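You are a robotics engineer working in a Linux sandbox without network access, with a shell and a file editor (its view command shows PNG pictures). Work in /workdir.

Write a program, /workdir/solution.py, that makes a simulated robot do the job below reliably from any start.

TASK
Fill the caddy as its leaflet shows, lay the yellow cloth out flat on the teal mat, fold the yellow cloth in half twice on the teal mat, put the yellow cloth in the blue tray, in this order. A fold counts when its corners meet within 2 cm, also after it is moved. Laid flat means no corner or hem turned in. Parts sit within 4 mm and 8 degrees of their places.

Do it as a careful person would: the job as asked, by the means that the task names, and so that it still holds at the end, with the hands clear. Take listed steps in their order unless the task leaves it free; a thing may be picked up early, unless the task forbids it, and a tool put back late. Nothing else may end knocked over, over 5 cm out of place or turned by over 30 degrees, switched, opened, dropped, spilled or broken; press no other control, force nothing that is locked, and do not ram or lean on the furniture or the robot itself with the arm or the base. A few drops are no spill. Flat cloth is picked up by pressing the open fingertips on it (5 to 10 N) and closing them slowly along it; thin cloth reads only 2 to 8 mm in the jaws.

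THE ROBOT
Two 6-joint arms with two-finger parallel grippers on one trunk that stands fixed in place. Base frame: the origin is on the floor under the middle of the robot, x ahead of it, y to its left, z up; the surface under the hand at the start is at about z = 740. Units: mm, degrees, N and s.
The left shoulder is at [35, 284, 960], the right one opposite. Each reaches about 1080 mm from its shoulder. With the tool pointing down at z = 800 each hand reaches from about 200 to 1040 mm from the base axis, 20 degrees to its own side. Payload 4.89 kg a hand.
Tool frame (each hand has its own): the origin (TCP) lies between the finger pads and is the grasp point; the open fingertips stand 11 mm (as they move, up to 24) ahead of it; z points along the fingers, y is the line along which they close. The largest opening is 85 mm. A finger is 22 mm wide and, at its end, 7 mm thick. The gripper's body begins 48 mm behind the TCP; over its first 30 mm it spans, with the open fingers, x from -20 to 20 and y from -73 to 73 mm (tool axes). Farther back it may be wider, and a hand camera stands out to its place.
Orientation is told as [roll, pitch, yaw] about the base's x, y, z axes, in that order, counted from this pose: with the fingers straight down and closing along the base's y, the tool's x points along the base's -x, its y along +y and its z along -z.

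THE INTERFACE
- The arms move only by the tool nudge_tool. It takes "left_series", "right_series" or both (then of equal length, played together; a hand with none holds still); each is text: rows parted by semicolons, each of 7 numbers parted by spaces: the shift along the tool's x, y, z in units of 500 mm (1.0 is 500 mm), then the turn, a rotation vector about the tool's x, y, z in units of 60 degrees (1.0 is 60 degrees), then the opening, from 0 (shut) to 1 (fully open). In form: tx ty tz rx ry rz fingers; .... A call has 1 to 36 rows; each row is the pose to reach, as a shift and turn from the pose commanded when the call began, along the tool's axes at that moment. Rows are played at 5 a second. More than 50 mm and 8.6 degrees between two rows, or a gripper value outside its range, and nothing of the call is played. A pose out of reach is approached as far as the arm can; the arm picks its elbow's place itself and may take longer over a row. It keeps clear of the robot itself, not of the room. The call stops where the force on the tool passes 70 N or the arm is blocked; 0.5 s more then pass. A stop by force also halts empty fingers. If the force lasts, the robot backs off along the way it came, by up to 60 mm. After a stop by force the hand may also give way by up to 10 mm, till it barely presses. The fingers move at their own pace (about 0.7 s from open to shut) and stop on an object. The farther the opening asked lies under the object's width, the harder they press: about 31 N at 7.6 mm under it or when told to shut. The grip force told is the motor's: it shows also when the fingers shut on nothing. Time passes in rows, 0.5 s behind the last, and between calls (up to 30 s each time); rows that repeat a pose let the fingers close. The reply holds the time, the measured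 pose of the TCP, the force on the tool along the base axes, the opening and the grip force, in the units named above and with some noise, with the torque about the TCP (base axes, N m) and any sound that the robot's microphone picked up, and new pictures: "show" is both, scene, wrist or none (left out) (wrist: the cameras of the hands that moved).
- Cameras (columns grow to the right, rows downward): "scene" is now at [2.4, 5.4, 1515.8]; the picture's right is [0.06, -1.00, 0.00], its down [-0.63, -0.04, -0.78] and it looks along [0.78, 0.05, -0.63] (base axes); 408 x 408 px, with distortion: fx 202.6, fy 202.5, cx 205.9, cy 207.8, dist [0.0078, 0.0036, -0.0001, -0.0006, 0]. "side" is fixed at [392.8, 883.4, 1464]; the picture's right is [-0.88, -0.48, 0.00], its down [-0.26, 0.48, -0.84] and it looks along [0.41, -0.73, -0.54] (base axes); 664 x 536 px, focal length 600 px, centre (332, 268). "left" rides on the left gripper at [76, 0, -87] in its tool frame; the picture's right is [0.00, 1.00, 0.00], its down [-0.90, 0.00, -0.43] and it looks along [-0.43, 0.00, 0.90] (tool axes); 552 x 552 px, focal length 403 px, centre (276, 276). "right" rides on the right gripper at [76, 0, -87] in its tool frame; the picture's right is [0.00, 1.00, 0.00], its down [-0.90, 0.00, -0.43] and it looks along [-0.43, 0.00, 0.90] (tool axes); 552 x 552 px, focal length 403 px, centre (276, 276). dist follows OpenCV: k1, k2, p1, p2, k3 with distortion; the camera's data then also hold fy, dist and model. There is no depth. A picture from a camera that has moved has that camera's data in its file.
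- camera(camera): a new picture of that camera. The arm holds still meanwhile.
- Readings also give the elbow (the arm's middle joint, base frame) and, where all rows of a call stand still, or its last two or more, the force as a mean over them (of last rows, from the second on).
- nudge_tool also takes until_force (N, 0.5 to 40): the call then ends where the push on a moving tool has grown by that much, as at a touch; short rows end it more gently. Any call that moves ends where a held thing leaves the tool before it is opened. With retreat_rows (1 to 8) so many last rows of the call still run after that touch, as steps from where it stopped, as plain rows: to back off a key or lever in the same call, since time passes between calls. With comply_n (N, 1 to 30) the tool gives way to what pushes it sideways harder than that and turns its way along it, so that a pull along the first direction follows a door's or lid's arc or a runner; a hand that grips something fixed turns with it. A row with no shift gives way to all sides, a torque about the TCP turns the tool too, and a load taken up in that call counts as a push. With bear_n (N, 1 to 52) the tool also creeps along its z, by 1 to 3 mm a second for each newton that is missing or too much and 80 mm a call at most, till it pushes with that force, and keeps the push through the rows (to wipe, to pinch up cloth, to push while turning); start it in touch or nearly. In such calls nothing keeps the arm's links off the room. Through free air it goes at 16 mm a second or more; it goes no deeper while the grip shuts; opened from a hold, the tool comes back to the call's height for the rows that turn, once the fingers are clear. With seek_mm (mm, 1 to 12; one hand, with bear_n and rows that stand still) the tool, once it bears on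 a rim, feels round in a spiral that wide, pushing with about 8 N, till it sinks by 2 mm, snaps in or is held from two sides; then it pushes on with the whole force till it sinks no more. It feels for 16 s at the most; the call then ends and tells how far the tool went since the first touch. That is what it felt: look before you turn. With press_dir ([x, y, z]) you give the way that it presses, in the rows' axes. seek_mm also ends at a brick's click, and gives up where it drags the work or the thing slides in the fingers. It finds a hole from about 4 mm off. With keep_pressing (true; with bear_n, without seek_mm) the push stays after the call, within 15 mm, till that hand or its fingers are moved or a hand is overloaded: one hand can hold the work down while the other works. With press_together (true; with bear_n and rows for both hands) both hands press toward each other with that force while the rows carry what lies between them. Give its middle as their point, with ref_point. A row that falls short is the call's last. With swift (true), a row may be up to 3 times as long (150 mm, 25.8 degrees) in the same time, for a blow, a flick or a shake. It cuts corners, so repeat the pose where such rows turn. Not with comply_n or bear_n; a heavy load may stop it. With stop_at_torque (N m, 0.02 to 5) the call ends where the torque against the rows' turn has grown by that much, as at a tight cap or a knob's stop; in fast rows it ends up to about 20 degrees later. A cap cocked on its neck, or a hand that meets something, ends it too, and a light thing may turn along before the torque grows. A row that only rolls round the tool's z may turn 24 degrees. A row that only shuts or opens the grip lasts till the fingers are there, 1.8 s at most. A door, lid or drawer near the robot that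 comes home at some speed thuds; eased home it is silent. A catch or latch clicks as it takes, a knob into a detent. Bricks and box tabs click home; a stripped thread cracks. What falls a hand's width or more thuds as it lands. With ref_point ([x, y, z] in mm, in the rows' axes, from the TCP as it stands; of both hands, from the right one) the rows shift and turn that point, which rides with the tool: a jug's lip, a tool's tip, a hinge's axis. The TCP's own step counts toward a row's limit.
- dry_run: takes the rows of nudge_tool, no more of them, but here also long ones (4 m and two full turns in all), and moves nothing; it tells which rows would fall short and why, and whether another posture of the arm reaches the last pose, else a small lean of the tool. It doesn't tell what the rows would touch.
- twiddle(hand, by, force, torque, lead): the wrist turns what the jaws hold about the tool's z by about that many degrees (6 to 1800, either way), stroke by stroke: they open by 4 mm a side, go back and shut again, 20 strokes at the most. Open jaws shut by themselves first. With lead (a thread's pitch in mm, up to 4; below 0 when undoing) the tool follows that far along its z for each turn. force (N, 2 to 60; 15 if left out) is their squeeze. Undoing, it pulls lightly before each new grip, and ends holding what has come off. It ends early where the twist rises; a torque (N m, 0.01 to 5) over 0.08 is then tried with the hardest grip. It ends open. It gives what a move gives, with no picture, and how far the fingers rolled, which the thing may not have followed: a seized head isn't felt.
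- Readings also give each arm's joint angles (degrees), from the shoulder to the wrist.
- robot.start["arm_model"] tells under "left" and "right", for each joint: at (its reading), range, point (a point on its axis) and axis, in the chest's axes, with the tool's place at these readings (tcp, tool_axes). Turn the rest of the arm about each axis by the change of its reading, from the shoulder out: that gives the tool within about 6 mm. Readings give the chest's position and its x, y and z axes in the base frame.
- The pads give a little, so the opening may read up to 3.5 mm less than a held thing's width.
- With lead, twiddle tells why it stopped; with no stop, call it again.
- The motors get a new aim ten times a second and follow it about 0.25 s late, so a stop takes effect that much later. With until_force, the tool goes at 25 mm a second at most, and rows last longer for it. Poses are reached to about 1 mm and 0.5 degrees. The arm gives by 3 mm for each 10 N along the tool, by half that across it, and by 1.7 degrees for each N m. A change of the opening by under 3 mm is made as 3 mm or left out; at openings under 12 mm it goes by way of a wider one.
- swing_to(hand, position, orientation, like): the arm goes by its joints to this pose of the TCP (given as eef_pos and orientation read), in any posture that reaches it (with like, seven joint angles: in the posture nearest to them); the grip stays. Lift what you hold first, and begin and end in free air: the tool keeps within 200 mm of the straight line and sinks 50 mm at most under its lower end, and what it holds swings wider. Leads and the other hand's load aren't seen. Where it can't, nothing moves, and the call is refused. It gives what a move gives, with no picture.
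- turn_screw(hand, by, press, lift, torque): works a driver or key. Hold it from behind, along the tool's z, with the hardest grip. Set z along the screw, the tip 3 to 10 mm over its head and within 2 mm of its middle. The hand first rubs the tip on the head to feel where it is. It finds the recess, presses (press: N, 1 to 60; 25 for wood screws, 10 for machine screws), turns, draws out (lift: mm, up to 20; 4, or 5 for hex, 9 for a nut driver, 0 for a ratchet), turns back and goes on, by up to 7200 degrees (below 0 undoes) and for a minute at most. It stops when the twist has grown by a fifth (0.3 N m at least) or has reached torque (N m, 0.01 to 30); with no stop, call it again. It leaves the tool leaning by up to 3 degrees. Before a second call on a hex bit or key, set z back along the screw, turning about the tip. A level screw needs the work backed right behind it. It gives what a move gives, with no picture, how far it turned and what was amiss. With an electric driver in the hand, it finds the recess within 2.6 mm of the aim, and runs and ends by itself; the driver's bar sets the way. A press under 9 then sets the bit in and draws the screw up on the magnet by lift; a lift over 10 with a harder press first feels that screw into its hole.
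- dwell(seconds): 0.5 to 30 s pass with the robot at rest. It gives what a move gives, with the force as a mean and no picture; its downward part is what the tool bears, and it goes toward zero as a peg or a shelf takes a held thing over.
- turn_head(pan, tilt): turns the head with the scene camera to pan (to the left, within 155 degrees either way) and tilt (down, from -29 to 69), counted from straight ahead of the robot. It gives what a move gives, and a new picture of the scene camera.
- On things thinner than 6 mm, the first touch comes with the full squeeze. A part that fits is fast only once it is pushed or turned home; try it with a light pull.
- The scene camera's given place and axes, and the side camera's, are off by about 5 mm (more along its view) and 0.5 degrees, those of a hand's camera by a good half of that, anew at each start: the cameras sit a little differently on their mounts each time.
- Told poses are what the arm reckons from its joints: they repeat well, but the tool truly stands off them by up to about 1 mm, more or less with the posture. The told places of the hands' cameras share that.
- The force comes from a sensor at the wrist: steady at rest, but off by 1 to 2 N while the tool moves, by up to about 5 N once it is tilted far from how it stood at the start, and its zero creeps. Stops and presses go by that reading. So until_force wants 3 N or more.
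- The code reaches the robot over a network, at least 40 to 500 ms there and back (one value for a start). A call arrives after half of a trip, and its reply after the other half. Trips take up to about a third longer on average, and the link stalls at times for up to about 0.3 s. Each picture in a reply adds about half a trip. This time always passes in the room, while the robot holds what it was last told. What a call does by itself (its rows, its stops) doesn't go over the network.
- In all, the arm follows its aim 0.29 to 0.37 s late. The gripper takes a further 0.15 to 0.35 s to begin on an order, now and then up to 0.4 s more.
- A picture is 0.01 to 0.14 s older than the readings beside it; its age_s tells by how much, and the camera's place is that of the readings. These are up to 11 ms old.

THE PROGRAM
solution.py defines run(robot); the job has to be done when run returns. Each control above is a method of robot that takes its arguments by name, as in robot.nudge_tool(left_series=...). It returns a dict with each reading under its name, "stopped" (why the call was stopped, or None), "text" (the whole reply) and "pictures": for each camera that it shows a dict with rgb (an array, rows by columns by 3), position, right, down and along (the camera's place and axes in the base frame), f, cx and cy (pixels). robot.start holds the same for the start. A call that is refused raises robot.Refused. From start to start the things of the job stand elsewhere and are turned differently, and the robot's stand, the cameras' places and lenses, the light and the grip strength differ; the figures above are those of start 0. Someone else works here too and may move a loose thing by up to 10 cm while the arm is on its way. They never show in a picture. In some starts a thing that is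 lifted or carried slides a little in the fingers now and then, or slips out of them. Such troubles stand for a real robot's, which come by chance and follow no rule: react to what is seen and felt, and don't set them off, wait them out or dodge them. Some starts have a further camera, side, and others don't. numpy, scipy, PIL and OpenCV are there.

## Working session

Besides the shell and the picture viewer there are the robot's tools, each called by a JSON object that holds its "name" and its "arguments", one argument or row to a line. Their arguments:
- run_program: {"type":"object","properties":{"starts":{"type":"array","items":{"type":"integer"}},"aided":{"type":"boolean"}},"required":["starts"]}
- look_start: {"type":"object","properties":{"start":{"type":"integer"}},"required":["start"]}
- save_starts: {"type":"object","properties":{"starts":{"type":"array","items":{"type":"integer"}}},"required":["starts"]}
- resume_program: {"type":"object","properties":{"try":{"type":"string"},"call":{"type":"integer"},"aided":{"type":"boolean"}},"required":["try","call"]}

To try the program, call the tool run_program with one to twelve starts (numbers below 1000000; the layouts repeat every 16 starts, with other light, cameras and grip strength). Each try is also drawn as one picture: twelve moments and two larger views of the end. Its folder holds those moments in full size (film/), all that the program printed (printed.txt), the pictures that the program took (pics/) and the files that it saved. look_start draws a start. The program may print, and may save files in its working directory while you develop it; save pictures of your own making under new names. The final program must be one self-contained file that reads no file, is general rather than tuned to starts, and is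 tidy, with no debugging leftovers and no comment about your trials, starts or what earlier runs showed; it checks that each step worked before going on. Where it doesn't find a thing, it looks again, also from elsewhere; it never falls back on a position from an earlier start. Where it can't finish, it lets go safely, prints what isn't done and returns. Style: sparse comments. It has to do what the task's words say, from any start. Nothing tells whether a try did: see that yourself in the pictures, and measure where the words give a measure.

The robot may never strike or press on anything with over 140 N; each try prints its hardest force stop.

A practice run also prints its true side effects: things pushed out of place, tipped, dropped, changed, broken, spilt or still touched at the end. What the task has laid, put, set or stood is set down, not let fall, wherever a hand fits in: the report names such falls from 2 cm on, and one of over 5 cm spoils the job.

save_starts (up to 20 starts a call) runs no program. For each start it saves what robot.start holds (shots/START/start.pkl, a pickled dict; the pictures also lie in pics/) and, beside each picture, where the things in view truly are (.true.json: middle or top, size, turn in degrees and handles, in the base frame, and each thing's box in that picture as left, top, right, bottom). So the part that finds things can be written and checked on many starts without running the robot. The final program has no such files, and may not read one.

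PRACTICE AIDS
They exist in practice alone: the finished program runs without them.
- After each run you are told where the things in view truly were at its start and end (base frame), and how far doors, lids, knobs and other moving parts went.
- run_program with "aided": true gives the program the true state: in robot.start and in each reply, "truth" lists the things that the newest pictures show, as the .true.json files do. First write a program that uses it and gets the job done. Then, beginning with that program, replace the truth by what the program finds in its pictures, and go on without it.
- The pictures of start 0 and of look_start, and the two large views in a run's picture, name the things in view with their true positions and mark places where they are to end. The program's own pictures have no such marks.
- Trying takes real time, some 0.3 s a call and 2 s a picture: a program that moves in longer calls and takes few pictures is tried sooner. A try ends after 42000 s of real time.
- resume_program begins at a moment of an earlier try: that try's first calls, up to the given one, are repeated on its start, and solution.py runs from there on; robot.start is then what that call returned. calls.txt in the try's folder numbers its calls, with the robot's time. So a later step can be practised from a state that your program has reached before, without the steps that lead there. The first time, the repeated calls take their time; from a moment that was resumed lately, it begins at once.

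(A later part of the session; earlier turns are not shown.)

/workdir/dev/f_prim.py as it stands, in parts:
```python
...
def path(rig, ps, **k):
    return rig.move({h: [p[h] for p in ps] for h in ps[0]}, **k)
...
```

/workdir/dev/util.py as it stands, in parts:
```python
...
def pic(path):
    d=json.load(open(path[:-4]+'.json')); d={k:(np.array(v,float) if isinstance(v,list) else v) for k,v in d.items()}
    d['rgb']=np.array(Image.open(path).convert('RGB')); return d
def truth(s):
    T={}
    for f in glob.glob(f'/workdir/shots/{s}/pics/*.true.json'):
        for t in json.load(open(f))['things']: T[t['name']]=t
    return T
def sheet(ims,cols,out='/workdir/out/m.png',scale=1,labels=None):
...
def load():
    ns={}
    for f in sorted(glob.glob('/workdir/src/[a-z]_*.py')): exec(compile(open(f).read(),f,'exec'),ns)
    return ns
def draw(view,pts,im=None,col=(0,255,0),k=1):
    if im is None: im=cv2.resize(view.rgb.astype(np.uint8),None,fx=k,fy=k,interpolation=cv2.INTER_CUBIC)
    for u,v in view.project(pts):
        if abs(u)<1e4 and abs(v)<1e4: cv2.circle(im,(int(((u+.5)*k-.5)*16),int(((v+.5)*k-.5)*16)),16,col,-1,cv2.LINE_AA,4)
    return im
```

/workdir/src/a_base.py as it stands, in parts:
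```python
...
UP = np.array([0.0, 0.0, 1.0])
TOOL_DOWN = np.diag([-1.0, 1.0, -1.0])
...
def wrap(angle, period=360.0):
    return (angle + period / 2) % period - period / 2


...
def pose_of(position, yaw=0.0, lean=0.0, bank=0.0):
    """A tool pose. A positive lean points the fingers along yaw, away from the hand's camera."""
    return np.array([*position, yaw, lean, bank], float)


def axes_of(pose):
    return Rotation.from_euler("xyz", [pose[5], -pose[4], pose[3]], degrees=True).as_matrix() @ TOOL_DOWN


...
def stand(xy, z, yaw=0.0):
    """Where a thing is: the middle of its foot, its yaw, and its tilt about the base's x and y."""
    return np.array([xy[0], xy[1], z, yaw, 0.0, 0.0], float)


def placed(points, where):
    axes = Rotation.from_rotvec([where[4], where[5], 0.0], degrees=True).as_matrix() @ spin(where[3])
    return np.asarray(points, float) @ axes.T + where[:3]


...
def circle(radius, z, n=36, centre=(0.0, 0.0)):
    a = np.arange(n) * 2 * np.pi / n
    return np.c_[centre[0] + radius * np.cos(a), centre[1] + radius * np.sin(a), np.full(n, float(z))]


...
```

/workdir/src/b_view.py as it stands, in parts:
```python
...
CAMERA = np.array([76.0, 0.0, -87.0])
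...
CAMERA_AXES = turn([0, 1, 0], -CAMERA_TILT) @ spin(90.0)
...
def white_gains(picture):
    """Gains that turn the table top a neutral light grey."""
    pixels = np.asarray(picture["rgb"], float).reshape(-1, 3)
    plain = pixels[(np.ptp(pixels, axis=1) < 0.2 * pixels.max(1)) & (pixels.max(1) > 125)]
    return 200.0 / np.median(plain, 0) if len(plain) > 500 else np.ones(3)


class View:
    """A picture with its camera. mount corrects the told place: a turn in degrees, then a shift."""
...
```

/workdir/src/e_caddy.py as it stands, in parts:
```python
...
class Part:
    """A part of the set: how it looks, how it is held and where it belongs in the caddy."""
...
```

```bash
cd /workdir; cat src/e_caddy.py; cat dev/f_common.py dev/f_fill.py dev/build.sh dev/util.py dev/show.py
```

```text
# ---------------------------------------------------------------- filling the caddy

class Part:
    """A part of the set: how it looks, how it is held and where it belongs in the caddy."""

    # width in the jaws, squeeze, height of the hold, how far ahead of the TCP the hold lies, height, radius
    SIZES = {"mould": (46.0, 5.0, 11.5, 17.0, 16.0, 25.0), "pot": (41.5, 5.0, 35.0, 7.0, 41.0, 21.0),
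             "cup": (55.0, 4.0, 57.0, 7.0, 62.0, 28.0), "rod": (9.0, 7.0, 97.0, 10.0, 110.0, 5.0)}

    def __init__(self, kind, colour):
        self.kind, self.colour, self.name = kind, colour, f"{colour} {kind}"
        self.width, self.squeeze, self.hold, self.ahead, self.height, self.radius = self.SIZES[kind]
        self.opening = self.width + 19
        self.where, self.seated = None, False
        if kind == "mould":
            self.shape, self.seat, self.rim = MOULD, at(MOULD_SEAT, CADDY_FLOOR), 6.0
            self.columns = np.array([(x, 0, self.height, self.radius) for x in (-28, 0, 28)])
            self.foot = oblong(102, 47, 0, 24)
        else:
            x, y, _, _, top = RINGS[kind]
            self.shape = None if kind == "rod" else {"pot": pot_shape, "cup": cup_shape}[kind](colour)
            self.seat, self.rim = np.array([SIDES[colour] * x, y, CADDY_FLOOR]), top - CADDY_FLOOR
            self.columns = np.array([(0, 0, self.height, self.radius)])
            self.foot = circle(self.radius, 0, 14)

    def grasp(self, where, yaw, lean):
        axes = axes_of(pose_of((0, 0, 0), yaw, lean))
        hold = self.hold + (11 * abs(np.sin(np.radians(lean))) if self.kind == "mould" else 0)
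        return pose_of(where[:3] + hold * UP - self.ahead * axes[:, 2], yaw, lean)


def backed(pose, by):
    return shifted(pose, -by * axes_of(pose)[:, 2])


class Filler:
    """Puts the parts into the caddy in the leaflet's order."""

    LEANS = (0, 9, -9, 17, -17, 25, -25, 33, -33)

    def __init__(self, bench):
        self.bench, self.rig = bench, bench.rig

    def run(self, views):
        bench = self.bench
        bench.park("right")
        for part in bench.parts:
            if part.kind != "rod":
                part.where = self.spot(part, views, bench.mat[:2], 300)
        self.find_block()
        for part in bench.parts:
            if part.where is None:
                self.find(part)
        for part in bench.parts:
            for _ in range(7):
                if not part.seated:
                    self.bring(part)
            if not part.seated:
                raise Trouble(f"the {part.name} is not in its place")

    def seat_of(self, part):
        caddy = self.bench.caddy
        where = placed(part.seat, caddy)
        return stand(where, where[2], caddy[3])

    # -- seeing the parts

    def spot(self, part, views, xy, span):
        """Where the pictures show this loose part, or None."""
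        bench = self.bench

        def allowed(ground):
            free = (np.abs(own_axes(ground, bench.caddy)) > (120, 90)).any(-1)
            return free & (np.abs(own_axes(ground, bench.mat) - (0, 0))[..., 0] < MAT_SIDE / 2 + 45)

        least = {"mould": 0.7, "pot": 0.7, "cup": 0.72 if part.colour == "pink" else 0.55}[part.kind]
        for view in views:
            where = bench.spot(part.shape, [view], xy, span, least, allowed, bench.ground(xy))
            if where is not None:
                where = part.shape.fit([view], stand(where, bench.ground(where), where[3]), reaches=(5, 3, 2))
                if part.kind == "mould":
                    where = max(where, where + 180 * YAW, key=lambda w: WELLS.support(view, w)[0])
                return where
        return None

    def spot_rods(self, view, xy, span):
        """Finds the block and which rod stands in which of its holes."""
        bench = self.bench
        block = bench.spot(BLOCK, [view], xy, span, 0.7)
        if block is None:
            return None
        bench.block = block
        holes = [stand(placed([x, 0, 0], block), bench.table + 5) for x in (-28, 28)]
        waiting = [part for part in bench.parts if part.kind == "rod" and not part.seated]
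        for part in waiting:
            shares = [view.shows("pink" if part.colour == "pink" else "pale", placed(np.outer(range(33, 52, 2), UP), hole))
                      for hole in holes]
            k = int(np.argmax([share for share, _ in shares]))
            part.where = holes[k] if shares[k][0] > 0.6 else None
        return block

    def find_block(self):
        bench = self.bench
        first = bench.on_mat(-150, 310)[:2] if bench.block is None else bench.block[:2]
        bench.search("rod block", lambda view, xy: self.spot_rods(view, xy, 200), first)

    def find(self, part):
        bench = self.bench
        if part.kind == "rod":
            self.find_block()
            if part.where is None:
                raise Trouble(f"the {part.name} is not in its block")
        else:
            first = bench.mat[:2] if part.where is None else part.where[:2]
            part.where = bench.search(part.name, lambda view, xy: self.spot(part, [view], xy, 220), first)

    def refresh(self, view, xy):
        """Takes note of loose parts that this picture shows somewhere else."""
        for part in self.bench.parts:
            if part.kind != "rod" and not part.seated and part.where is not None and norm(part.where[:2] - xy) < 220:
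                where = self.spot(part, [view], part.where[:2], 115)
                if where is not None:
                    part.where = where

    # -- planning

    def holds(self, hand, part, where, lean, rise, gap):
        """The yaws from which this hand can hold the part there, with a cost for each."""
        arm, found = self.rig.arms[hand], {}
        for yaw in (0, 180) if part.kind == "mould" else range(0, 360, 10):
            pose = part.grasp(where, where[3] + yaw, lean)
            if arm.reaches(pose, shifted(pose, rise * UP), backed(pose, 60)):
                room = self.bench.clearance([pose, backed(pose, 25)], gap, part).min()
                if room > 3:
                    spare, roll = arm.solve(pose)
                    found[yaw] = abs(roll) / 60 + max(0, 16 - room) / 3 + max(0, 25 - spare) / 10
        return found

    def plan(self, hand, part, goals):
        """How this hand can take the part to one of the goals: the goal, the lean and both yaws."""
        best = (np.inf, None)
        for lean in self.LEANS:
            picks = self.holds(hand, part, part.where, lean, 40, part.opening) if abs(lean) / 8 < best[0] else {}
            for goal in goals if picks else ():
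                puts = self.holds(hand, part, goal, lean, part.rim + 18, part.width + 12)
                for a, b in itertools.product(picks, puts):
                    cost = picks[a] + puts[b] + abs(lean) / 8
                    if cost < best[0] and (a == b or part.kind != "mould"):
                        best = (cost, (goal, lean, part.where[3] + a, goal[3] + b))
        return best[1]

    def halfway(self, part):
        """Free spots on the mat, nearest to the left arm first, to hand a part over at."""
        bench = self.bench
        columns = bench.columns(part)
        spots = [bench.on_mat(x, y, MAT_HEIGHT) for x in range(-130, 131, 20) for y in range(-130, 131, 20)]
        room = [min(45, (np.linalg.norm(columns[:, :2] - s[:2], axis=1) - columns[:, 3]).min() - part.foot[:, 0].max())
                for s in spots]
        base = self.rig.arms["left"].base[:2]
        order = sorted(range(len(spots)), key=lambda k: max(norm(spots[k][:2] - base), 820) - 4 * room[k])
        return [stand(spots[k], spots[k][2], yaw) for k in order[:6] for yaw in ((0, 90) if part.kind == "mould" else (0,))]

    # -- handling

    def bring(self, part):
        """One try at taking the part to its seat, or nearer to it."""
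        bench = self.bench
        seat = self.seat_of(part)
        for hand, to_seat in (("left", True), ("right", True), ("right", False), ("left", False)):
            plan = self.plan(hand, part, [seat] if to_seat else self.halfway(part))
            if plan:
                break
        else:
            raise Trouble(f"the {part.name} is out of reach")
        goal, lean, pick_yaw, put_yaw = plan
        note("bring", part.name, hand, to_seat, lean, round(pick_yaw), round(put_yaw), part.where[:4].round(1))
        bench.park(other(hand))
        held = self.pick(hand, part, pick_yaw, lean)
        if held is not None:
            self.put(hand, part, held, goal, put_yaw, lean, to_seat)

    def pick(self, hand, part, yaw, lean):
        """Takes the part up; returns where its foot is in tool axes, or None if it has to be planned anew."""
        bench, rig = self.bench, self.rig
        was = part.where
        bench.travel(hand, backed(part.grasp(was, yaw, lean), 60), WIDE, settle=2)
        view = rig.view(hand)
        if part.kind == "rod":
            seen = self.spot_rods(view, bench.block[:2], 115) is not None and part.where is not None
        else:
            self.refresh(view, was[:2])
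            seen = part.where is not was
        if not seen:
            part.where = was
            self.find(part)
            return None
        if part.kind == "mould":
            yaw += wrap(part.where[3] - was[3])
        grasp = part.grasp(part.where, yaw, lean)
        note("seen", (part.where - was)[:4].round(1))
        if norm(part.where[:2] - was[:2]) > 12 or abs(wrap(yaw - rig.pose(hand)[3])) > 15 or \
                bench.clearance([grasp], part.opening, part)[0] < 1:
            return None
        rig.go(hand, backed(grasp, 45), gap=part.opening, settle=3)
        if rig.go(hand, grasp, step=5, settle=2, until_force=6):
            note("stopped", rig.reply["stopped"])
            rig.go(hand, backed(grasp, 60))
            return None
        rig.grip({hand: part.width - part.squeeze}, rows=5)
        here = rig.pose(hand)
        note("gripped", rig.gap(hand), rig.reply[hand + "_gripper_force"], (here - grasp).round(1))
        if not self.holding(hand, part):
            rig.grip({hand: part.opening})
            rig.go(hand, backed(grasp, 60))
            return None
        held = axes_of(here).T @ (part.where[:3] - here[:3]) * (1, 0, 1)
        rig.go(hand, shifted(here, (40 if part.kind == "rod" else 22) * UP), step=8)
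        return held

    def holding(self, hand, part):
        return part.width - part.squeeze + 0.8 < self.rig.gap(hand) < part.width + 3

    def put(self, hand, part, held, goal, yaw, lean, to_seat):
        bench, rig = self.bench, self.rig
        axes = axes_of(pose_of((0, 0, 0), yaw, lean))
        foot = part.foot @ spin(yaw).T @ axes + held
        load = np.vstack([foot, foot + min(part.height, 30) * UP @ axes])
        rise = part.rim + 18 if to_seat else 22
        down = pose_of(goal[:3] - axes @ held, yaw, lean)
        stopped = bench.travel(hand, shifted(down, rise * UP), skip=part, load=load, step=24, settle=2)
        note("carried", stopped, rig.gap(hand))
        view = rig.view(hand)
        if to_seat:
            caddy = CADDY.fit([view], bench.caddy, reaches=(5, 3, 2))
            note("caddy", (caddy - bench.caddy)[:4].round(2), np.round(CADDY.support(view, caddy), 2))
        rig.go(hand, shifted(down, (rise - 14) * UP), settle=2)
        note("over", (rig.pose(hand) - down).round(1))
        stopped = rig.go(hand, shifted(down, -2 * UP), step=2.5, until_force=4)
        note("down", stopped, (rig.pose(hand) - down).round(1), rig.force(hand))
        if rig.pose(hand)[2] - down[2] > 2.5:
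            rig.grip({hand: rig.gaps[hand]}, bear_n=8, seek_mm=4, press_dir=list(-UP @ axes))
            note("seek", rig.reply["stopped"], rig.reply["text"][-300:], (rig.pose(hand) - down).round(1))
        rig.grip({hand: part.width + 12}, rows=4)
        rig.go(hand, backed(rig.pose(hand), 30), backed(rig.pose(hand), 60), step=15, settle=2)
        view = rig.view(hand)
        part.where, part.seated = goal, to_seat


# ---- development only
import json as _json, traceback as _tb, time as _time
_LOG = open("log.txt", "w")
_STATE = {"n": 0, "truth": None, "clock": 0}
def note(*a):
    print(f"[{_STATE['n']} {_STATE['clock']:.0f}s {_time.time()-_T0:.0f}r]", *a, file=_LOG, flush=True)
_T0 = _time.time()
np.set_printoptions(suppress=True, linewidth=200, precision=2)
class Spy:
    def __init__(s, r):
        s._r = r; s.start = r.start; s.Refused = r.Refused; s._t = open("truth.jsonl", "w")
        _STATE["truth"] = r.start.get("truth")
    def __getattr__(s, name):
        def call(**k):
            r = getattr(s._r, name)(**k); _STATE["n"] += 1
            _STATE["clock"] = r.get("clock", _STATE["clock"])
            rec = {"n": _STATE["n"], "name": name, "opts": {a: b for a, b in k.items() if "series" not in a}, "stopped": r.get("stopped")}
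            rec.update({a: b for a, b in r.items() if a.startswith(HANDS) and "joint" not in a and "elbow" not in a})
            if r.get("pictures"):
                rec["cam"] = {c: np.array(p["position"]).tolist() for c, p in r["pictures"].items()}
                if r.get("truth"): _STATE["truth"] = rec["truth"] = r["truth"]
            rec["say"] = [l for l in r.get("text", "").split("\n") if not l.startswith(("left_", "right_", "chest", "head", "clock", "left joints", "right joints", "taken"))]
            print(_json.dumps(rec, default=float), file=s._t, flush=True)
            return r
        return call
def true(name):
    return next((t for t in _STATE["truth"] or [] if t["name"] == name), None)
def resumed(robot, s, mounts):
    """A bench as it would stand after the caddy is filled."""
    import pickle, glob
    first = pickle.load(open(f"/workdir/shots/{s}/start.pkl", "rb"))
    spy = Spy(robot); spy.start = {**first, **{k: v for k, v in robot.start.items() if k != "pictures"}}
    bench = Bench(spy); T = {}
    for f in glob.glob(f"/workdir/shots/{s}/pics/*.true.json"):
        T.update({t["name"]: t for t in _json.load(open(f))["things"]})
    bench.mat = stand(T["teal mat"]["top"], 740); bench.tray = stand(T["blue tray"]["centre"], 740)
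    bench.caddy = stand(T["pouring caddy"]["centre"], 740, T["pouring caddy"]["yaw"])
    bench.block = stand(T["rod block"]["centre"], 740, T["rod block"]["yaw"])
    for p in bench.parts:
        w = placed(p.seat, bench.caddy); p.where, p.seated = stand(w, w[2], bench.caddy[3]), True
    bench.rig.mounts = {h: np.array(m) for h, m in zip(HANDS, mounts)}
    return bench
M0 = ([-0.2, -0.3, -0.07, -0.24, 0.37, 1.72], [0.06, 0.42, -0.07, 1.23, 2.56, 3.2])
def cloth_truth():
    t = true("yellow cloth")
    return t and (np.array(t["own_corners"]).astype(int).tolist(), t["lies_open"], t["top_z"], {k: v for k, v in t.items() if k not in ("own_corners", "lies_open", "top_z", "name", "centre", "corners", "box")})
def run(robot):
    try:
        bench = Bench(Spy(robot))
        views = bench.survey()
        note(bench.rig.mounts, bench.mat, bench.caddy, bench.tray)
        Filler(bench).run(views)
        bench.park("left")
    except Exception:
        note(_tb.format_exc()); print(_tb.format_exc()[-600:])
#!/bin/bash
# build.sh [footer]  : joins src/*.py and an optional development footer into solution.py
cd /workdir; cat src/[a-z]_*.py $@ > solution.py; python3 -m py_compile solution.py && wc -l solution.py
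import json,glob,numpy as np,cv2
from PIL import Image
def pic(path):
    d=json.load(open(path[:-4]+'.json')); d={k:(np.array(v,float) if isinstance(v,list) else v) for k,v in d.items()}
    d['rgb']=np.array(Image.open(path).convert('RGB')); return d
def truth(s):
    T={}
    for f in glob.glob(f'/workdir/shots/{s}/pics/*.true.json'):
        for t in json.load(open(f))['things']: T[t['name']]=t
    return T
def sheet(ims,cols,out='/workdir/out/m.png',scale=1,labels=None):
    ims=[np.array(Image.open(i).convert('RGB')) if isinstance(i,str) else i for i in ims]
    ims=[np.dstack([i]*3) if i.ndim==2 else i for i in ims]
    ims=[cv2.resize(np.ascontiguousarray(i).astype(np.uint8),None,fx=scale,fy=scale,interpolation=cv2.INTER_AREA if scale<1 else cv2.INTER_CUBIC) for i in ims]
    h=max(i.shape[0] for i in ims);w=max(i.shape[1] for i in ims)
    S=np.zeros((h*((len(ims)-1)//cols+1),w*cols,3),np.uint8)
    for k,i in enumerate(ims):
        if labels: cv2.putText(i,str(labels[k]),(4,16),0,.5,(255,0,0),2)
        S[k//cols*h:k//cols*h+i.shape[0],k%cols*w:k%cols*w+i.shape[1]]=i
    Image.fromarray(S).save(out)
def load():
    ns={}
    for f in sorted(glob.glob('/workdir/src/[a-z]_*.py')): exec(compile(open(f).read(),f,'exec'),ns)
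    return ns
def draw(view,pts,im=None,col=(0,255,0),k=1):
    if im is None: im=cv2.resize(view.rgb.astype(np.uint8),None,fx=k,fy=k,interpolation=cv2.INTER_CUBIC)
    for u,v in view.project(pts):
        if abs(u)<1e4 and abs(v)<1e4: cv2.circle(im,(int(((u+.5)*k-.5)*16),int(((v+.5)*k-.5)*16)),16,col,-1,cv2.LINE_AA,4)
    return im
import sys,os; sys.path.insert(0,'/workdir/dev')
from util import *
# show.py run [cols scale slice pattern]
d=sorted(glob.glob(f'/workdir/runs/{sys.argv[1]}*'))[0]; a=sys.argv[2:]
cols=int(a[0]) if a else 4; scale=float(a[1]) if len(a)>1 else .7
fs=[f for f in sorted(glob.glob(d+'/pics/*'+(a[3] if len(a)>3 else '')+'.png')) if not os.path.basename(f).startswith('000')]
if len(a)>2: fs=eval(f'fs[{a[2]}]') if ':' in a[2] else [fs[int(i)] for i in a[2].split(',')]
ims=[np.array(Image.open(f).convert('RGB')) for f in fs]; ims=[cv2.resize(i,(552,552*i.shape[0]//i.shape[1]),interpolation=cv2.INTER_AREA) for i in ims]
sheet(ims,cols,scale=scale,labels=[os.path.basename(f)[:-4] for f in fs])
```

```bash
cd /workdir; ls runs; ls runs/005*/ runs/005*/pics; cat runs/005*/log.txt; cat dev/f_prim.py dev/f_x.py; nproc; free -g
```

```text
002_start11
003_start0
004_start0
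004_start11
004_start6
005_start0
006_start0
007_start0
008_start0
009_start0
010_start0
011_start0
012_start0
013_start0
014_start0
015_start0
016_start0
runs/005_start0/:
calls.txt
film
film.png
log.txt
pics
printed.txt
solution.py
truth.jsonl

runs/005_start0/pics:
000_left.json
000_left.png
000_right.json
000_right.png
000_scene.json
000_scene.png
000_side.json
000_side.png
004_left.json
004_left.png
006_left.json
006_left.png
009_left.json
009_left.png
011_left.json
011_left.png
015_left.json
015_left.png
019_right.json
019_right.png
022_right.json
022_right.png
026_right.json
026_right.png
029_right.json
029_right.png
033_left.json
033_left.png
035_left.json
035_left.png
044_left.json
044_left.png
051_left.json
051_left.png
054_left.json
054_left.png
062_left.json
062_left.png
070_left.json
070_left.png
072_left.json
072_left.png
080_left.json
080_left.png
087_left.json
087_left.png
089_left.json
089_left.png
097_left.json
097_left.png
104_left.json
104_left.png
106_left.json
106_left.png
114_left.json
114_left.png
121_left.json
121_left.png
123_left.json
123_left.png
130_left.json
130_left.png
137_left.json
137_left.png
139_left.json
139_left.png
146_left.json
146_left.png
153_left.json
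153_left.png
[22 52s 36r] {'left': array([-0.2 , -0.3 , -0.07, -0.24,  0.37,  1.72]), 'right': array([ 0.06,  0.42, -0.07,  1.23,  2.56,  3.2 ])} [821.8   -0.36 739.73  -0.06   0.     0.  ] [871.99 415.41 739.73 125.02   0.     0.  ] None
[25 60s 41r] bring purple mould left True 0 248 305 [825.  -17.6 741.7  67.9]
[27 64s 44r] seen [-1.7  0.5  0.   0.4]
[30 72s 50r] gripped 45.9 20.2 [  -0.2    0.3    0.3 -359.8   -0.3    0.1]
[32 80s 61r] carried None 45.9
[33 80s 62r] caddy [-0.2  -0.01  0.   -0.  ] [0.79 0.39]
[34 82s 64r] over [  -0.3   -0.7    9.8 -360.     0.1    0.2]
[35 83s 67r] down stopped in row 5 (left hand): the force on the tool changed by as much as was asked; the commanded pose now lies on the row's line, as far along as the tool got [  -0.3    0.     4.1 -360.    -0.     0.2] [0.5 0.3 0.2]
[36 101s 104r] seek None ight_elbow: [50.9, -410.0, 1385.0]
left joints allow a turn about the tool's z of: [110.0, -240.0]
the left tool went since the first touch: [-5.8, 0.8, -2.2]
chest position: [-0.3, -0.1, 960.0]
chest axes: [[1.0, 0.0, 0.0003], [0.0, 1.0, 0.0001], [-0.0003, -0.0001, 1.0]]
head pan, tilt: [3.5, 38.8] [  -5.5    0.7    1.9 -359.8    0.1    0. ]
[39 106s 109r] bring white pot left True 0 340 345 [767.1  91.2 741.7   0. ]
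[41 110s 112r] seen [-1.1 -0.2  0.   0. ]
[44 118s 117r] gripped 42.2 17.9 [   0.2   -0.1    0.1 -359.8   -0.    -0.2]
[46 126s 124r] carried None 42.2
[47 126s 124r] caddy [-3.31 -0.42  0.   -0.38] [0.8  0.37]
[48 127s 126r] over [  -0.9    0.2   17.  -359.8    0.1    0.2]
[49 129s 127r] down stopped in row 5 (left hand): the force on the tool changed by as much as was asked; the commanded pose now lies on the row's line, as far along as the tool got [  -0.2   -0.2   12.3 -359.8    0.1    0.2] [-0.1  0.   0.2]
[50 132s 131r] seek stopped in row 4 (left hand): it sank and bears again, or is held from two sides; the commanded pose is now the measured one ol went since the first touch: [-1.0, 0.2, -7.6]
chest position: [0.0, -0.0, 960.0]
chest axes: [[1.0, 0.0, 0.0], [0.0, 1.0, 0.0], [0.0, 0.0, 1.0]]
head pan, tilt: [3.5, 38.8]
stopped in row 4 (left hand): it sank and bears again, or is held from two sides; the commanded pose is now the measured one [  -1.6   -0.2    4.1 -359.9   -0.    -0.1]
[53 136s 135r] bring pink pot left True 0 350 345 [839.9 134.1 741.7   0. ]
[55 140s 137r] seen [-1.6  0.2  0.   0. ]
[58 148s 143r] gripped 42.2 17.2 [   0.2    0.    -0.4 -360.     0.2   -0.1]
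[60 154s 148r] carried None 42.2
[61 154s 149r] caddy [-3.21 -0.03  0.   -0.39] [0.8  0.39]
[62 156s 150r] over [   0.    -0.1   16.9 -360.     0.3    0. ]
[63 157s 152r] down stopped in row 5 (left hand): the force on the tool changed by as much as was asked; the commanded pose now lies on the row's line, as far along as the tool got [   0.3    0.2   12.9 -360.     0.3    0. ] [ 0.6 -0.1  0.9]
[64 171s 170r] seek stopped in row 4 (left hand): it sank and bears again, or is held from two sides; the commanded pose is now the measured one l went since the first touch: [-2.1, -2.4, -9.4]
chest position: [0.0, -0.0, 960.0]
chest axes: [[1.0, 0.0, 0.0], [0.0, 1.0, 0.0], [0.0, 0.0, 1.0]]
head pan, tilt: [3.5, 38.8]
stopped in row 4 (left hand): it sank and bears again, or is held from two sides; the commanded pose is now the measured one [  -1.8   -2.4    3.4 -358.4   -0.8    0.1]
[67 175s 174r] bring white cup left True 17 350 335 [965.5  85.3 741.7   0. ]
[69 178s 176r] seen [-2.1 -0.5  0.   0. ]
[72 187s 182r] gripped 52.0 1.3 [   0.1    0.4    1.  -360.1    0.1   -0.2]
[74 194s 189r] carried None 52.0
[75 194s 190r] caddy [-1.07 -1.06  0.    0.03] [0.41 0.66]
[76 196s 192r] over [  -0.3   -0.    19.4 -360.3   -0.2   -0.2]
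[77 199s 195r] down stopped in row 10 (left hand): the force on the tool changed by as much as was asked; the commanded pose now lies on the row's line, as far along as the tool got [  -0.4   -0.5    2.7 -360.     0.     0.2] [-0.1 -0.1 -0.5]
[78 205s 203r] seek stopped in row 4 (left hand): it sank and bears again, or is held from two sides; the commanded pose is now the measured one e first touch: [-0.2, -0.7, -23.0]
chest position: [0.0, -0.1, 960.0]
chest axes: [[1.0, 0.0, 0.0001], [0.0, 1.0, 0.0001], [-0.0001, -0.0001, 1.0]]
head pan, tilt: [3.5, 38.8]
stopped in row 4 (left hand): it sank and bears again, or is held from two sides; the commanded pose is now the measured one [  -0.4   -1.5  -26.4 -360.     0.8   -0.2]
[81 209s 208r] bring pink cup left True 0 330 355 [ 655.3 -118.4  741.7    0. ]
[83 214s 211r] seen [-1.   0.5  0.   0. ]
[86 223s 217r] gripped 52.0 8.1 [   0.1   -0.    -0.4 -360.     0.4   -0.1]
[88 230s 224r] carried None 51.7
[89 230s 224r] caddy [-1.27 -1.09  0.    0.  ] [0.64 0.48]
[90 231s 226r] over [   0.4   -0.1   20.6 -359.8    0.1    0. ]
[91 233s 228r] down stopped in row 5 (left hand): the force on the tool changed by as much as was asked; the commanded pose now lies on the row's line, as far along as the tool got [   0.2   -0.6   15.6 -359.8    0.1    0. ] [ 0.1 -0.4 -0.4]
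[92 242s 241r] seek stopped in row 4 (left hand): it sank and bears again, or is held from two sides; the commanded pose is now the measured one nce the first touch: [-0.9, -0.4, -39.5]
chest position: [-0.1, -0.0, 960.0]
chest axes: [[1.0, 0.0, 0.0001], [0.0, 1.0, 0.0], [-0.0001, 0.0, 1.0]]
head pan, tilt: [3.5, 38.8]
stopped in row 4 (left hand): it sank and bears again, or is held from two sides; the commanded pose is now the measured one [  -0.2   -0.8  -27.3 -359.8    0.2    0. ]
[95 246s 245r] bring white rod left True 0 10 365 [629.3 339.  744.7   0. ]
[97 249s 248r] seen [-0.2  0.2  0.   0. ]
[100 257s 254r] gripped 8.8 22.4 [-0.   0.5 -0.2  0.   0.1  0.1]
[102 263s 259r] carried None 8.8
[103 263s 260r] caddy [-1.32 -1.19  0.    0.02] [0.59 0.8 ]
[104 264s 261r] over [  -0.2   -0.1   40.4 -360.3   -0.1   -0.3]
[105 268s 267r] down stopped in row 17 (left hand): the force on the tool changed by as much as was asked; the commanded pose now lies on the row's line, as far along as the tool got [  -0.    -0.6    3.9 -359.8   -0.2    0.1] [ 0.3 -0.3  0.7]
[106 286s 296r] seek None ight_elbow: [50.9, -410.0, 1385.0]
left joints allow a turn about the tool's z of: [170.0, -180.0]
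the left tool went since the first touch: [1.2, -0.8, -1.5]
chest position: [-0.2, -0.1, 960.0]
chest axes: [[1.0, 0.0, 0.0002], [0.0, 1.0, 0.0001], [-0.0002, -0.0001, 1.0]]
head pan, tilt: [3.5, 38.8] [   1.1   -1.5    2.3 -360.5    0.1   -0.2]
[109 291s 301r] bring pink rod left True 0 0 385 [632.8 283.3 744.7   0. ]
[111 294s 304r] seen [ 0.5 -0.2  0.   0. ]
[114 302s 310r] gripped 8.8 22.1 [ 0.1  0.4 -0.1 -0.3  0.1 -0.1]
[116 307s 316r] carried None 8.8
[117 307s 317r] caddy [ 1.03 -2.28  0.   -0.1 ] [0.57 0.85]
[118 309s 318r] over [   0.3    0.2   40.  -359.9    0.1    0.3]
[119 311s 321r] down stopped in row 6 (left hand): the force on the tool changed by as much as was asked; the commanded pose now lies on the row's line, as far along as the tool got [   0.6   -0.3   34.3 -359.9    0.1    0.2] [ 0.1 -0.5 -0.3]
[120 331s 353r] seek None ight_elbow: [50.9, -410.0, 1385.0]
left joints allow a turn about the tool's z of: [190.0, -150.0]
the left tool went since the first touch: [0.4, -0.3, -1.5]
chest position: [-0.2, -0.1, 960.0]
chest axes: [[1.0, 0.0, 0.0002], [0.0, 1.0, 0.0001], [-0.0002, -0.0001, 1.0]]
head pan, tilt: [3.5, 38.8] [   1.    -0.9    2.5 -359.9    0.3    0. ]

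def tip_pose(xy, z, yaw, lean=0.0, gap=0.0):
    axes = axes_of(pose_of((0, 0, 0), yaw, lean))
    return pose_of(at(xy, z + 11 * abs(np.sin(np.radians(lean)))) - tip_ahead(gap) * axes[:, 2], yaw, lean)
def pinch(bench, hand, hold, inward, yaw, lean=0.0, gap=56, force=7, top=745, rows=10, share=1.0):
    """hold: where the inner finger stays"""
    rig = bench.rig; u = toward(inward)
    down = tip_pose(hold - u * gap / 2 * share, 742, yaw, lean, gap)
    rig.go(hand, shifted(down, 70 * UP), shifted(down, (top - 742 + 8) * UP), gap=gap, settle=2)
    rig.go(hand, shifted(down, -3 * UP), step=4, until_force=3)
    here = rig.pose(hand); z = here[2] - down[2]
    r = [(shifted(here, at(u * gap / 2 * share * k, 0)), gap * (1 - k)) for k in np.linspace(0, 1, rows + 1)[1:]]
    rig.play({hand: r + r[-1:] * 2}, bear_n=force, press_dir=list(-UP @ axes_of(down)))
    note("pinch", hand, round(z, 1), "gap", rig.gap(hand), rig.force(hand), rig.pose(hand) - down)
def snap(bench, tag=""):
    bench.rig.robot.camera(camera="side"); t = cloth_truth(); note(tag, t, [bench.rig.gap(h) for h in HANDS])
    return np.array(true("yellow cloth")["own_corners"])
def top_view(bench, xy=(790, 0)):
    bench.park("left"); bench.look("right", xy, 400); note(cloth_truth())
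    return np.array(true("yellow cloth")["own_corners"])
S = {"left": 1, "right": -1}
def tilted(pos, yaw, direction, angle):
    """fingers tipped toward a heading"""
    R = turn(at(toward(direction + 90), 0), -angle) @ spin(yaw)
    b, p, w = Rotation.from_matrix(R).as_euler("xyz", degrees=True)
    return pose_of(pos, yaw + wrap(w - yaw), -p, b)
def path(rig, ps, **k):
    return rig.move({h: [p[h] for p in ps] for h in ps[0]}, **k)
def unpinch(bench, hand, shift=(0, 0), gap=60, force=4, rows=6):
    rig = bench.rig
    here = rig.pose(hand)
    rig.go(hand, at_height(here, tip_pose((0, 0), 740, 0, here[4])[2]), step=4, until_force=3)
    here = rig.pose(hand)
    r = [(shifted(here, at(np.array(shift) * k, 0)), gap * k) for k in np.linspace(0, 1, rows + 1)[1:]]
    rig.play({hand: r + r[-1:] * 2}, bear_n=force, press_dir=list(-UP @ axes_of(here)))
    note("unpinch", hand, rig.pose(hand) - here, rig.force(hand), rig.gap(hand))
    rig.go(hand, shifted(rig.pose(hand), 40 * UP), step=15)
def pinch2(bench, hand, xy, yaw, lean=0.0, gap=44, force=7, top=745, rows=6, shut=0):
    rig = bench.rig
    down = tip_pose(xy, 742, yaw, lean, gap)
    rig.go(hand, shifted(down, 70 * UP), shifted(down, (top - 742 + 8) * UP), gap=gap, settle=2)
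    rig.go(hand, shifted(down, -3 * UP), step=4, until_force=3)
    z = rig.pose(hand)[2] - down[2]
    rig.grip({hand: shut}, rows=rows, bear_n=force, press_dir=list(-UP @ axes_of(down)))
    note("pinch", hand, round(z, 1), "gap", rig.gap(hand), rig.reply[hand + "_gripper_force"], rig.force(hand), rig.pose(hand) - down)
def spread(bench, hand, xy, yaw, lean=0.0, gap=30, wide=75, force=7, shift=(0, 0), rows=6):
    rig = bench.rig
    down = tip_pose(xy, 742, yaw, lean, gap)
    rig.go(hand, shifted(down, 50 * UP), shifted(down, 12 * UP), gap=gap, settle=2)
    rig.go(hand, shifted(down, -3 * UP), step=4, until_force=3)
    here = rig.pose(hand)
    r = [(shifted(here, at(np.array(shift) * k, 0)), gap + (wide - gap) * k) for k in np.linspace(0, 1, rows + 1)]
    rig.play({hand: r[:1] * 2 + r + r[-1:]}, bear_n=force, press_dir=list(-UP @ axes_of(down)))
    note("spread", hand, rig.pose(hand) - down, rig.force(hand), rig.gap(hand)); rig.view(hand)
    rig.go(hand, shifted(rig.pose(hand), 70 * UP)); rig.view(hand); note(cloth_truth())
def run(robot):
  try:
    bench = resumed(robot, 0, M0); rig = bench.rig
    c = snap(bench)[:, :2]
    u = toward(-135); h = "right"
    rig.go(h, tip_pose(c[3] - 25*u, 800, 135), tip_pose(c[3] - 25*u, 750, 135), gap=0, settle=2)
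    rig.go(h, tip_pose(c[3] + 5*u, 748, 135), step=6)
    rig.go(h, tip_pose(c[3] + 5*u, 739, 135), step=3, until_force=3)
    rig.grip({h: 0}, rows=6, bear_n=10); note(rig.force(h)); snap(bench, "pressed")
    rig.go(h, shifted(rig.pose(h), 70*UP), gap=56); rig.view(h)
    c = snap(bench)[:, :2]
    a, b = (c[0] + c[1]) / 2, c[2] + (c[0] - c[1]) / 2; e = unit(a - b); m = (a + b) / 2; w = heading(e) - 90
    rig.go("right", pose_of((800, -100, 900), 90)); rig.go("left", pose_of((800, 200, 900), -90))
    for h in HANDS: pinch2(bench, h, m + 98 * S[h] * e, w - 90 * S[h], gap=54)
    snap(bench, "pinched")
    def both(x, z): return {h: pose_of((x, 98 * S[h], z), -90 * S[h]) for h in HANDS}
    path(rig, [both(790, 860), both(780, 920), both(680, 915)], step=20, settle=2); snap(bench, "back")
    path(rig, [both(770, 865), both(830, 800), both(860, 775)], step=18, settle=2); snap(bench, "down")
    rig.grip({"left": 30, "right": 30}, rows=1)
    rig.move({h: [shifted(rig.pose(h), (10, 0, 120))] for h in HANDS}, step=20)
    c = top_view(bench)[:, :2]
    h = "right"; m = c.mean(0) + (70, 0)
    pinch2(bench, h, m, 0, gap=54, top=752); snap(bench, "pinched"); rig.view(h)
    rig.go(h, pose_of((*m, 860)), pose_of((*m, 920)), pose_of((m[0], 120, 915)), step=20, settle=2); snap(bench, "up"); rig.view(h)
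    rig.go(h, pose_of((m[0], 30, 865)), pose_of((m[0], -30, 800)), pose_of((m[0], -60, 778)), step=18, settle=2); snap(bench, "down")
    rig.grip({h: 30}, rows=1); rig.go(h, shifted(rig.pose(h), (0, -10, 120)))
    top_view(bench)
  except Exception:
        note(_tb.format_exc()); print(_tb.format_exc()[-600:])
2
               total        used        free      shared  buff/cache   available
Mem:               3           0           3           0           0           3
Swap:              0           0           0
```

View /workdir/start0/pics/000_side.png

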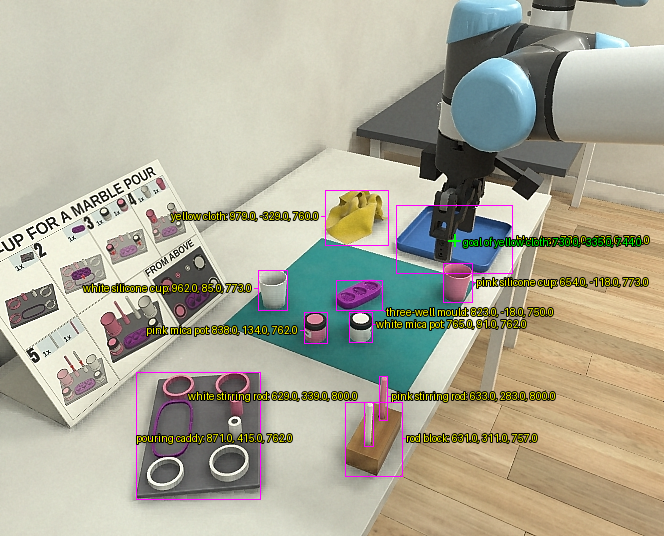

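```bash
cd /workdir; python3 - <<'E'
import sys; sys.path.insert(0,'dev')
from util import *
d='runs/005_start0/pics/'
sheet([d+f'{n:03d}_left.png' for n in (44,62,97,114,130,146)],3,scale=1)
E
python3 - <<'E'
import json
for l in open('/workdir/runs/005_start0/truth.jsonl'):
    r=json.loads(l)
    if r['n'] in (33,47): print(json.dumps(r)[:3000])
E
```

```text
{"n": 33, "name": "camera", "opts": {"camera": "left"}, "stopped": null, "cam": {"left": [866.5, 505.7, 886.9]}, "truth": [{"name": "pouring caddy", "centre": [871.0, 415.0, 762.0], "size": [230.0, 170.0, 44.0], "yaw": 125.0, "tilt": 0, "foot_top_z": [740.0, 784.0]}, {"name": "three-well mould", "centre": [910.0, 442.0, 779.0], "size": [102.0, 47.0, 16.0], "yaw": 125.0, "tilt": 0, "foot_top_z": [771.0, 787.0]}, {"name": "pink silicone cup", "centre": [654.0, -118.0, 773.0], "size": [56.0, 55.0, 62.0], "yaw": -98.0, "tilt": 0, "foot_top_z": [742.0, 804.0]}, {"name": "pink mica pot", "centre": [838.0, 134.0, 762.0], "size": [42.0, 42.0, 41.0], "yaw": 105.0, "tilt": 0, "foot_top_z": [742.0, 783.0]}, {"name": "pink stirring rod", "centre": [633.0, 283.0, 800.0], "size": [9.0, 9.0, 110.0], "yaw": 4.0, "tilt": 0, "foot_top_z": [745.0, 855.0]}, {"name": "white silicone cup", "centre": [962.0, 85.0, 773.0], "size": [56.0, 55.0, 62.0], "yaw": 92.0, "tilt": 0, "foot_top_z": [742.0, 804.0]}, {"name": "white mica pot", "centre": [765.0, 91.0, 762.0], "size": [42.0, 42.0, 41.0], "yaw": -23.0, "tilt": 0, "foot_top_z": [742.0, 783.0]}, {"name": "white stirring rod", "centre": [629.0, 339.0, 800.0], "size": [9.0, 9.0, 110.0], "yaw": 4.0, "tilt": 0, "foot_top_z": [745.0, 855.0]}, {"name": "yellow cloth", "centre": [979.0, -329.0, 760.0], "corners": [[946.0, -191.0, 741.0], [910.0, -360.0, 743.0], [994.0, -433.0, 750.0], [1038.0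, -255.0, 741.0]], "top_z": 799.0, "own_corners": [[910.0, -360.0, 743.0], [994.0, -433.0, 750.0], [1000.0, -312.0, 784.0], [946.0, -191.0, 741.0]], "lies_open": 0.27}, {"name": "teal mat", "top": [820.0, 0.0, 742.0], "size": [380.0, 380.0], "yaw": -90.0}, {"name": "pour tray", "top": [730.0, -335.0, 744.0], "size": [214.0, 214.0], "yaw": -90.0}, {"name": "caddy leaflet", "centre": [1154.0, 305.0, 873.0], "size": [420.0, 193.0, 265.0], "yaw": -89.0, "tilt": 0, "foot_top_z": [740.0, 1005.0]}, {"name": "rod block", "centre": [631.0, 311.0, 757.0], "size": [100.0, 50.0, 35.0], "yaw": -86.0, "tilt": 0, "foot_top_z": [740.0, 775.0]}, {"name": "blue tray", "centre": [730.0, -335.0, 751.0], "size": [220.0, 220.0, 22.0], "yaw": -90.0, "tilt": 0, "foot_top_z": [740.0, 762.0]}], "say": []}
{"n": 47, "name": "camera", "opts": {"camera": "left"}, "stopped": null, "cam": {"left": [789.6, 531.9, 909.6]}, "truth": [{"name": "pouring caddy", "centre": [868.0, 415.0, 762.0], "size": [230.0, 170.0, 44.0], "yaw": 125.0, "tilt": 0, "foot_top_z": [740.0, 784.0]}, {"name": "three-well mould", "centre": [905.0, 442.0, 760.0], "size": [102.0, 47.0, 16.0], "yaw": 125.0, "tilt": 0, "foot_top_z": [752.0, 768.0]}, {"name": "pink silicone cup", "centre": [654.0, -118.0, 773.0], "size": [56.0, 55.0, 62.0], "yaw": -98.0, "tilt": 0, "foot_top_z": [742.0, 804.0]}, {"name": "pink mica pot", "centre": [838.0, 134.0, 762.0], "size": [42.0, 42.0, 41.0], "yaw": 105.0, "tilt": 0, "foot_top_z": [742.0, 783.0]}, {"name": "pink stirring rod", "centre": [633.0, 283.0, 800.0], "size": [9.0, 9.0, 110.0], "yaw": 4.0, "tilt": 0, "foot_top_z": [745.0, 855.0]}, {"name": "white silicone cup", "centre": [962.0, 85.0, 773.0], "size": [56.0, 55.0, 62.0], "yaw": 92.0, "tilt": 0, "foot_top_z": [742.0, 804.0]}, {"name": "white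 mica pot", "centre": [862.0, 512.0, 801.0], "size": [42.0, 42.0, 41.0], "yaw": -19.0, "tilt": 0, "foot_top_z": [780.0, 822.0]}, {"name": "white stirring rod", "centre": [629.0, 339.0, 800.0], "size": [9.0, 9.0, 110.0], "yaw": 4.0, "tilt": 0, "foot_top_z": [745.0, 855.0]}, {"name": "yellow cloth", "centre": [979.0, -329.0, 760.0], "corners": [[946.0, -191.0, 741.0], [910.0, -360.0, 743.0], [994.0, -433.0, 750.0], [1038.0, -255.0, 741.0]], "top_z": 799.0, "own_corners": [[910.0, -360.0, 743.0], [994.0, -433.0, 750.0], [1000.0, -312.0, 784.0], [946.0, -191.0, 741.0]], "lies_open": 0.27}, {"name": "teal mat", "top": [820.0, 0.0, 742.0], "size": [380.0, 380.0], "yaw": -90.0}, {"name": "pour tray", "top": [730.0, -335.0, 744.0], "size": [214.0, 214.0], "yaw": -90.0}, {"name": "rod block", "centre": [631.0, 311.0, 757.0], "size": [100.0, 50.0, 35.0], "yaw": -86.0, "tilt": 0, "foot_top_z": [740.0, 775.0]}, {"name": "blue tray", "centre": [730.0, -335.0, 751.0], "size": [220.0, 220.0, 22.0], "yaw": -90.0, "tilt": 0, "foot_top_z": [740.0, 762.0]}, {"name": "caddy leaflet", "centre": [1154.0, 305.0, 873.0], "size": [420.0, 193.0, 265.0], "yaw": -89.0, "tilt": 0, "foot_top_z": [740.0, 1005.0]}], "say": []}
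```

View /workdir/out/m.png

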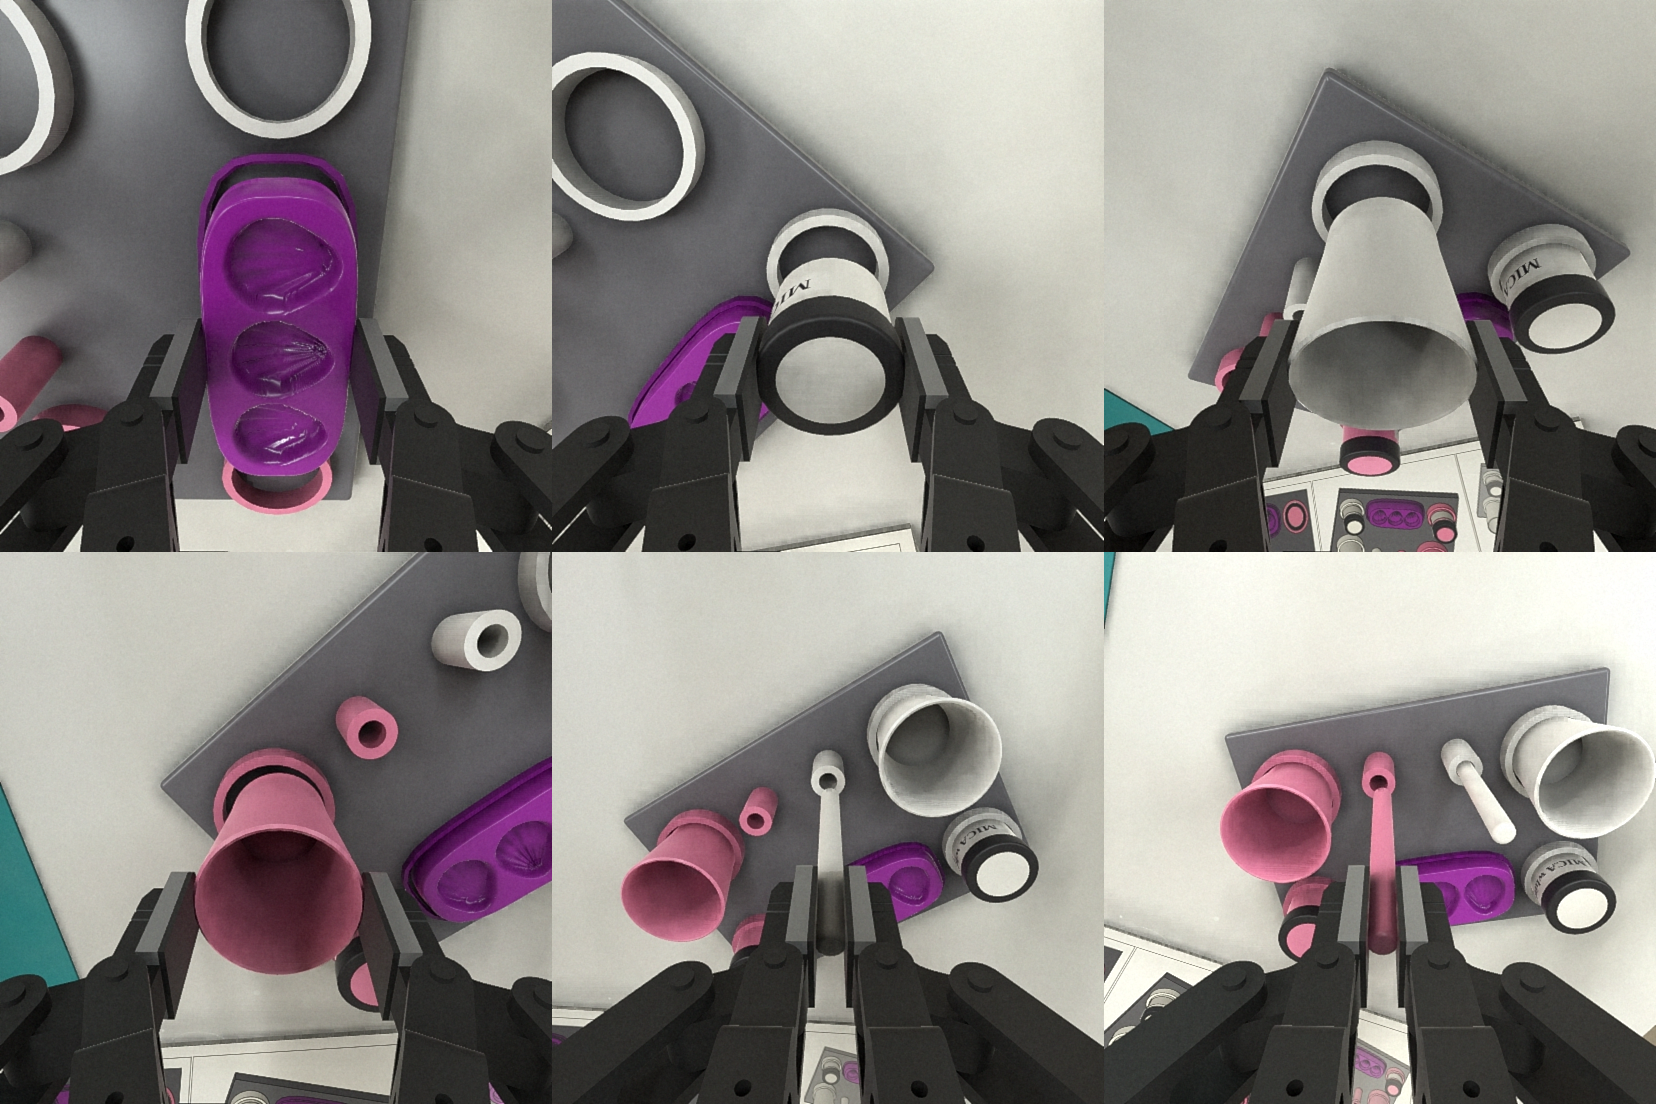

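```bash
cd /workdir; cat > dev/t_held.py <<'E'
import sys; sys.path.insert(0,'/workdir/dev')
from util import *
globals().update(load())
np.set_printoptions(suppress=True, precision=2, linewidth=200)
M=np.array([-0.2, -0.3, -0.07, -0.24, 0.37, 1.72])
d='/workdir/runs/005_start0/pics/'
g=white_gains(pic(d+'000_left.png'))
def tool(v):
    A=v.told_axes@CAMERA_AXES.T; p=v.told_place-A@CAMERA
    b,pp,w=Rotation.from_matrix(A@TOOL_DOWN.T).as_euler('xyz',degrees=True)
    return pose_of(p,w,-pp,b)
def near(rows, half, about=180):
    return rows[np.abs(wrap(np.degrees(np.arctan2(rows[:,1],rows[:,0]))-about))<=half]
ims=[]
for n,kind,col,gap in ((62,'pot','white',42.2),(80,'pot','pink',42.2),(97,'cup','white',52),(114,'cup','pink',52),(130,'rod','white',8.8),(146,'rod','pink',8.8)):
    v=View(pic(d+f'{n:03d}_left.png'),g,M,gap); t=tool(v); P=Part(kind,col)
    w=t[:3]+P.ahead*axes_of(t)[:,2]-P.hold*UP; w=stand(w,w[2],t[3])
    C={'pot':[(15.1,41,180),(21,40,180),(21,31,70),(19,0.5,70)],'cup':[(27.8,62,180),(26.2,62,180),(22,.5,70)],'rod':[(4.5,0,90),(4.5,110,180)]}[kind]
    im=None
    for r,z,h in C:
        im=draw(v,placed(near(circle(r,z,48),h),w),im,k=3)
    ims.append(im[450:1400,500:1180])
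sheet(ims,3,scale=.8)
E
python3 dev/t_held.py
```

```text
(no output)
```

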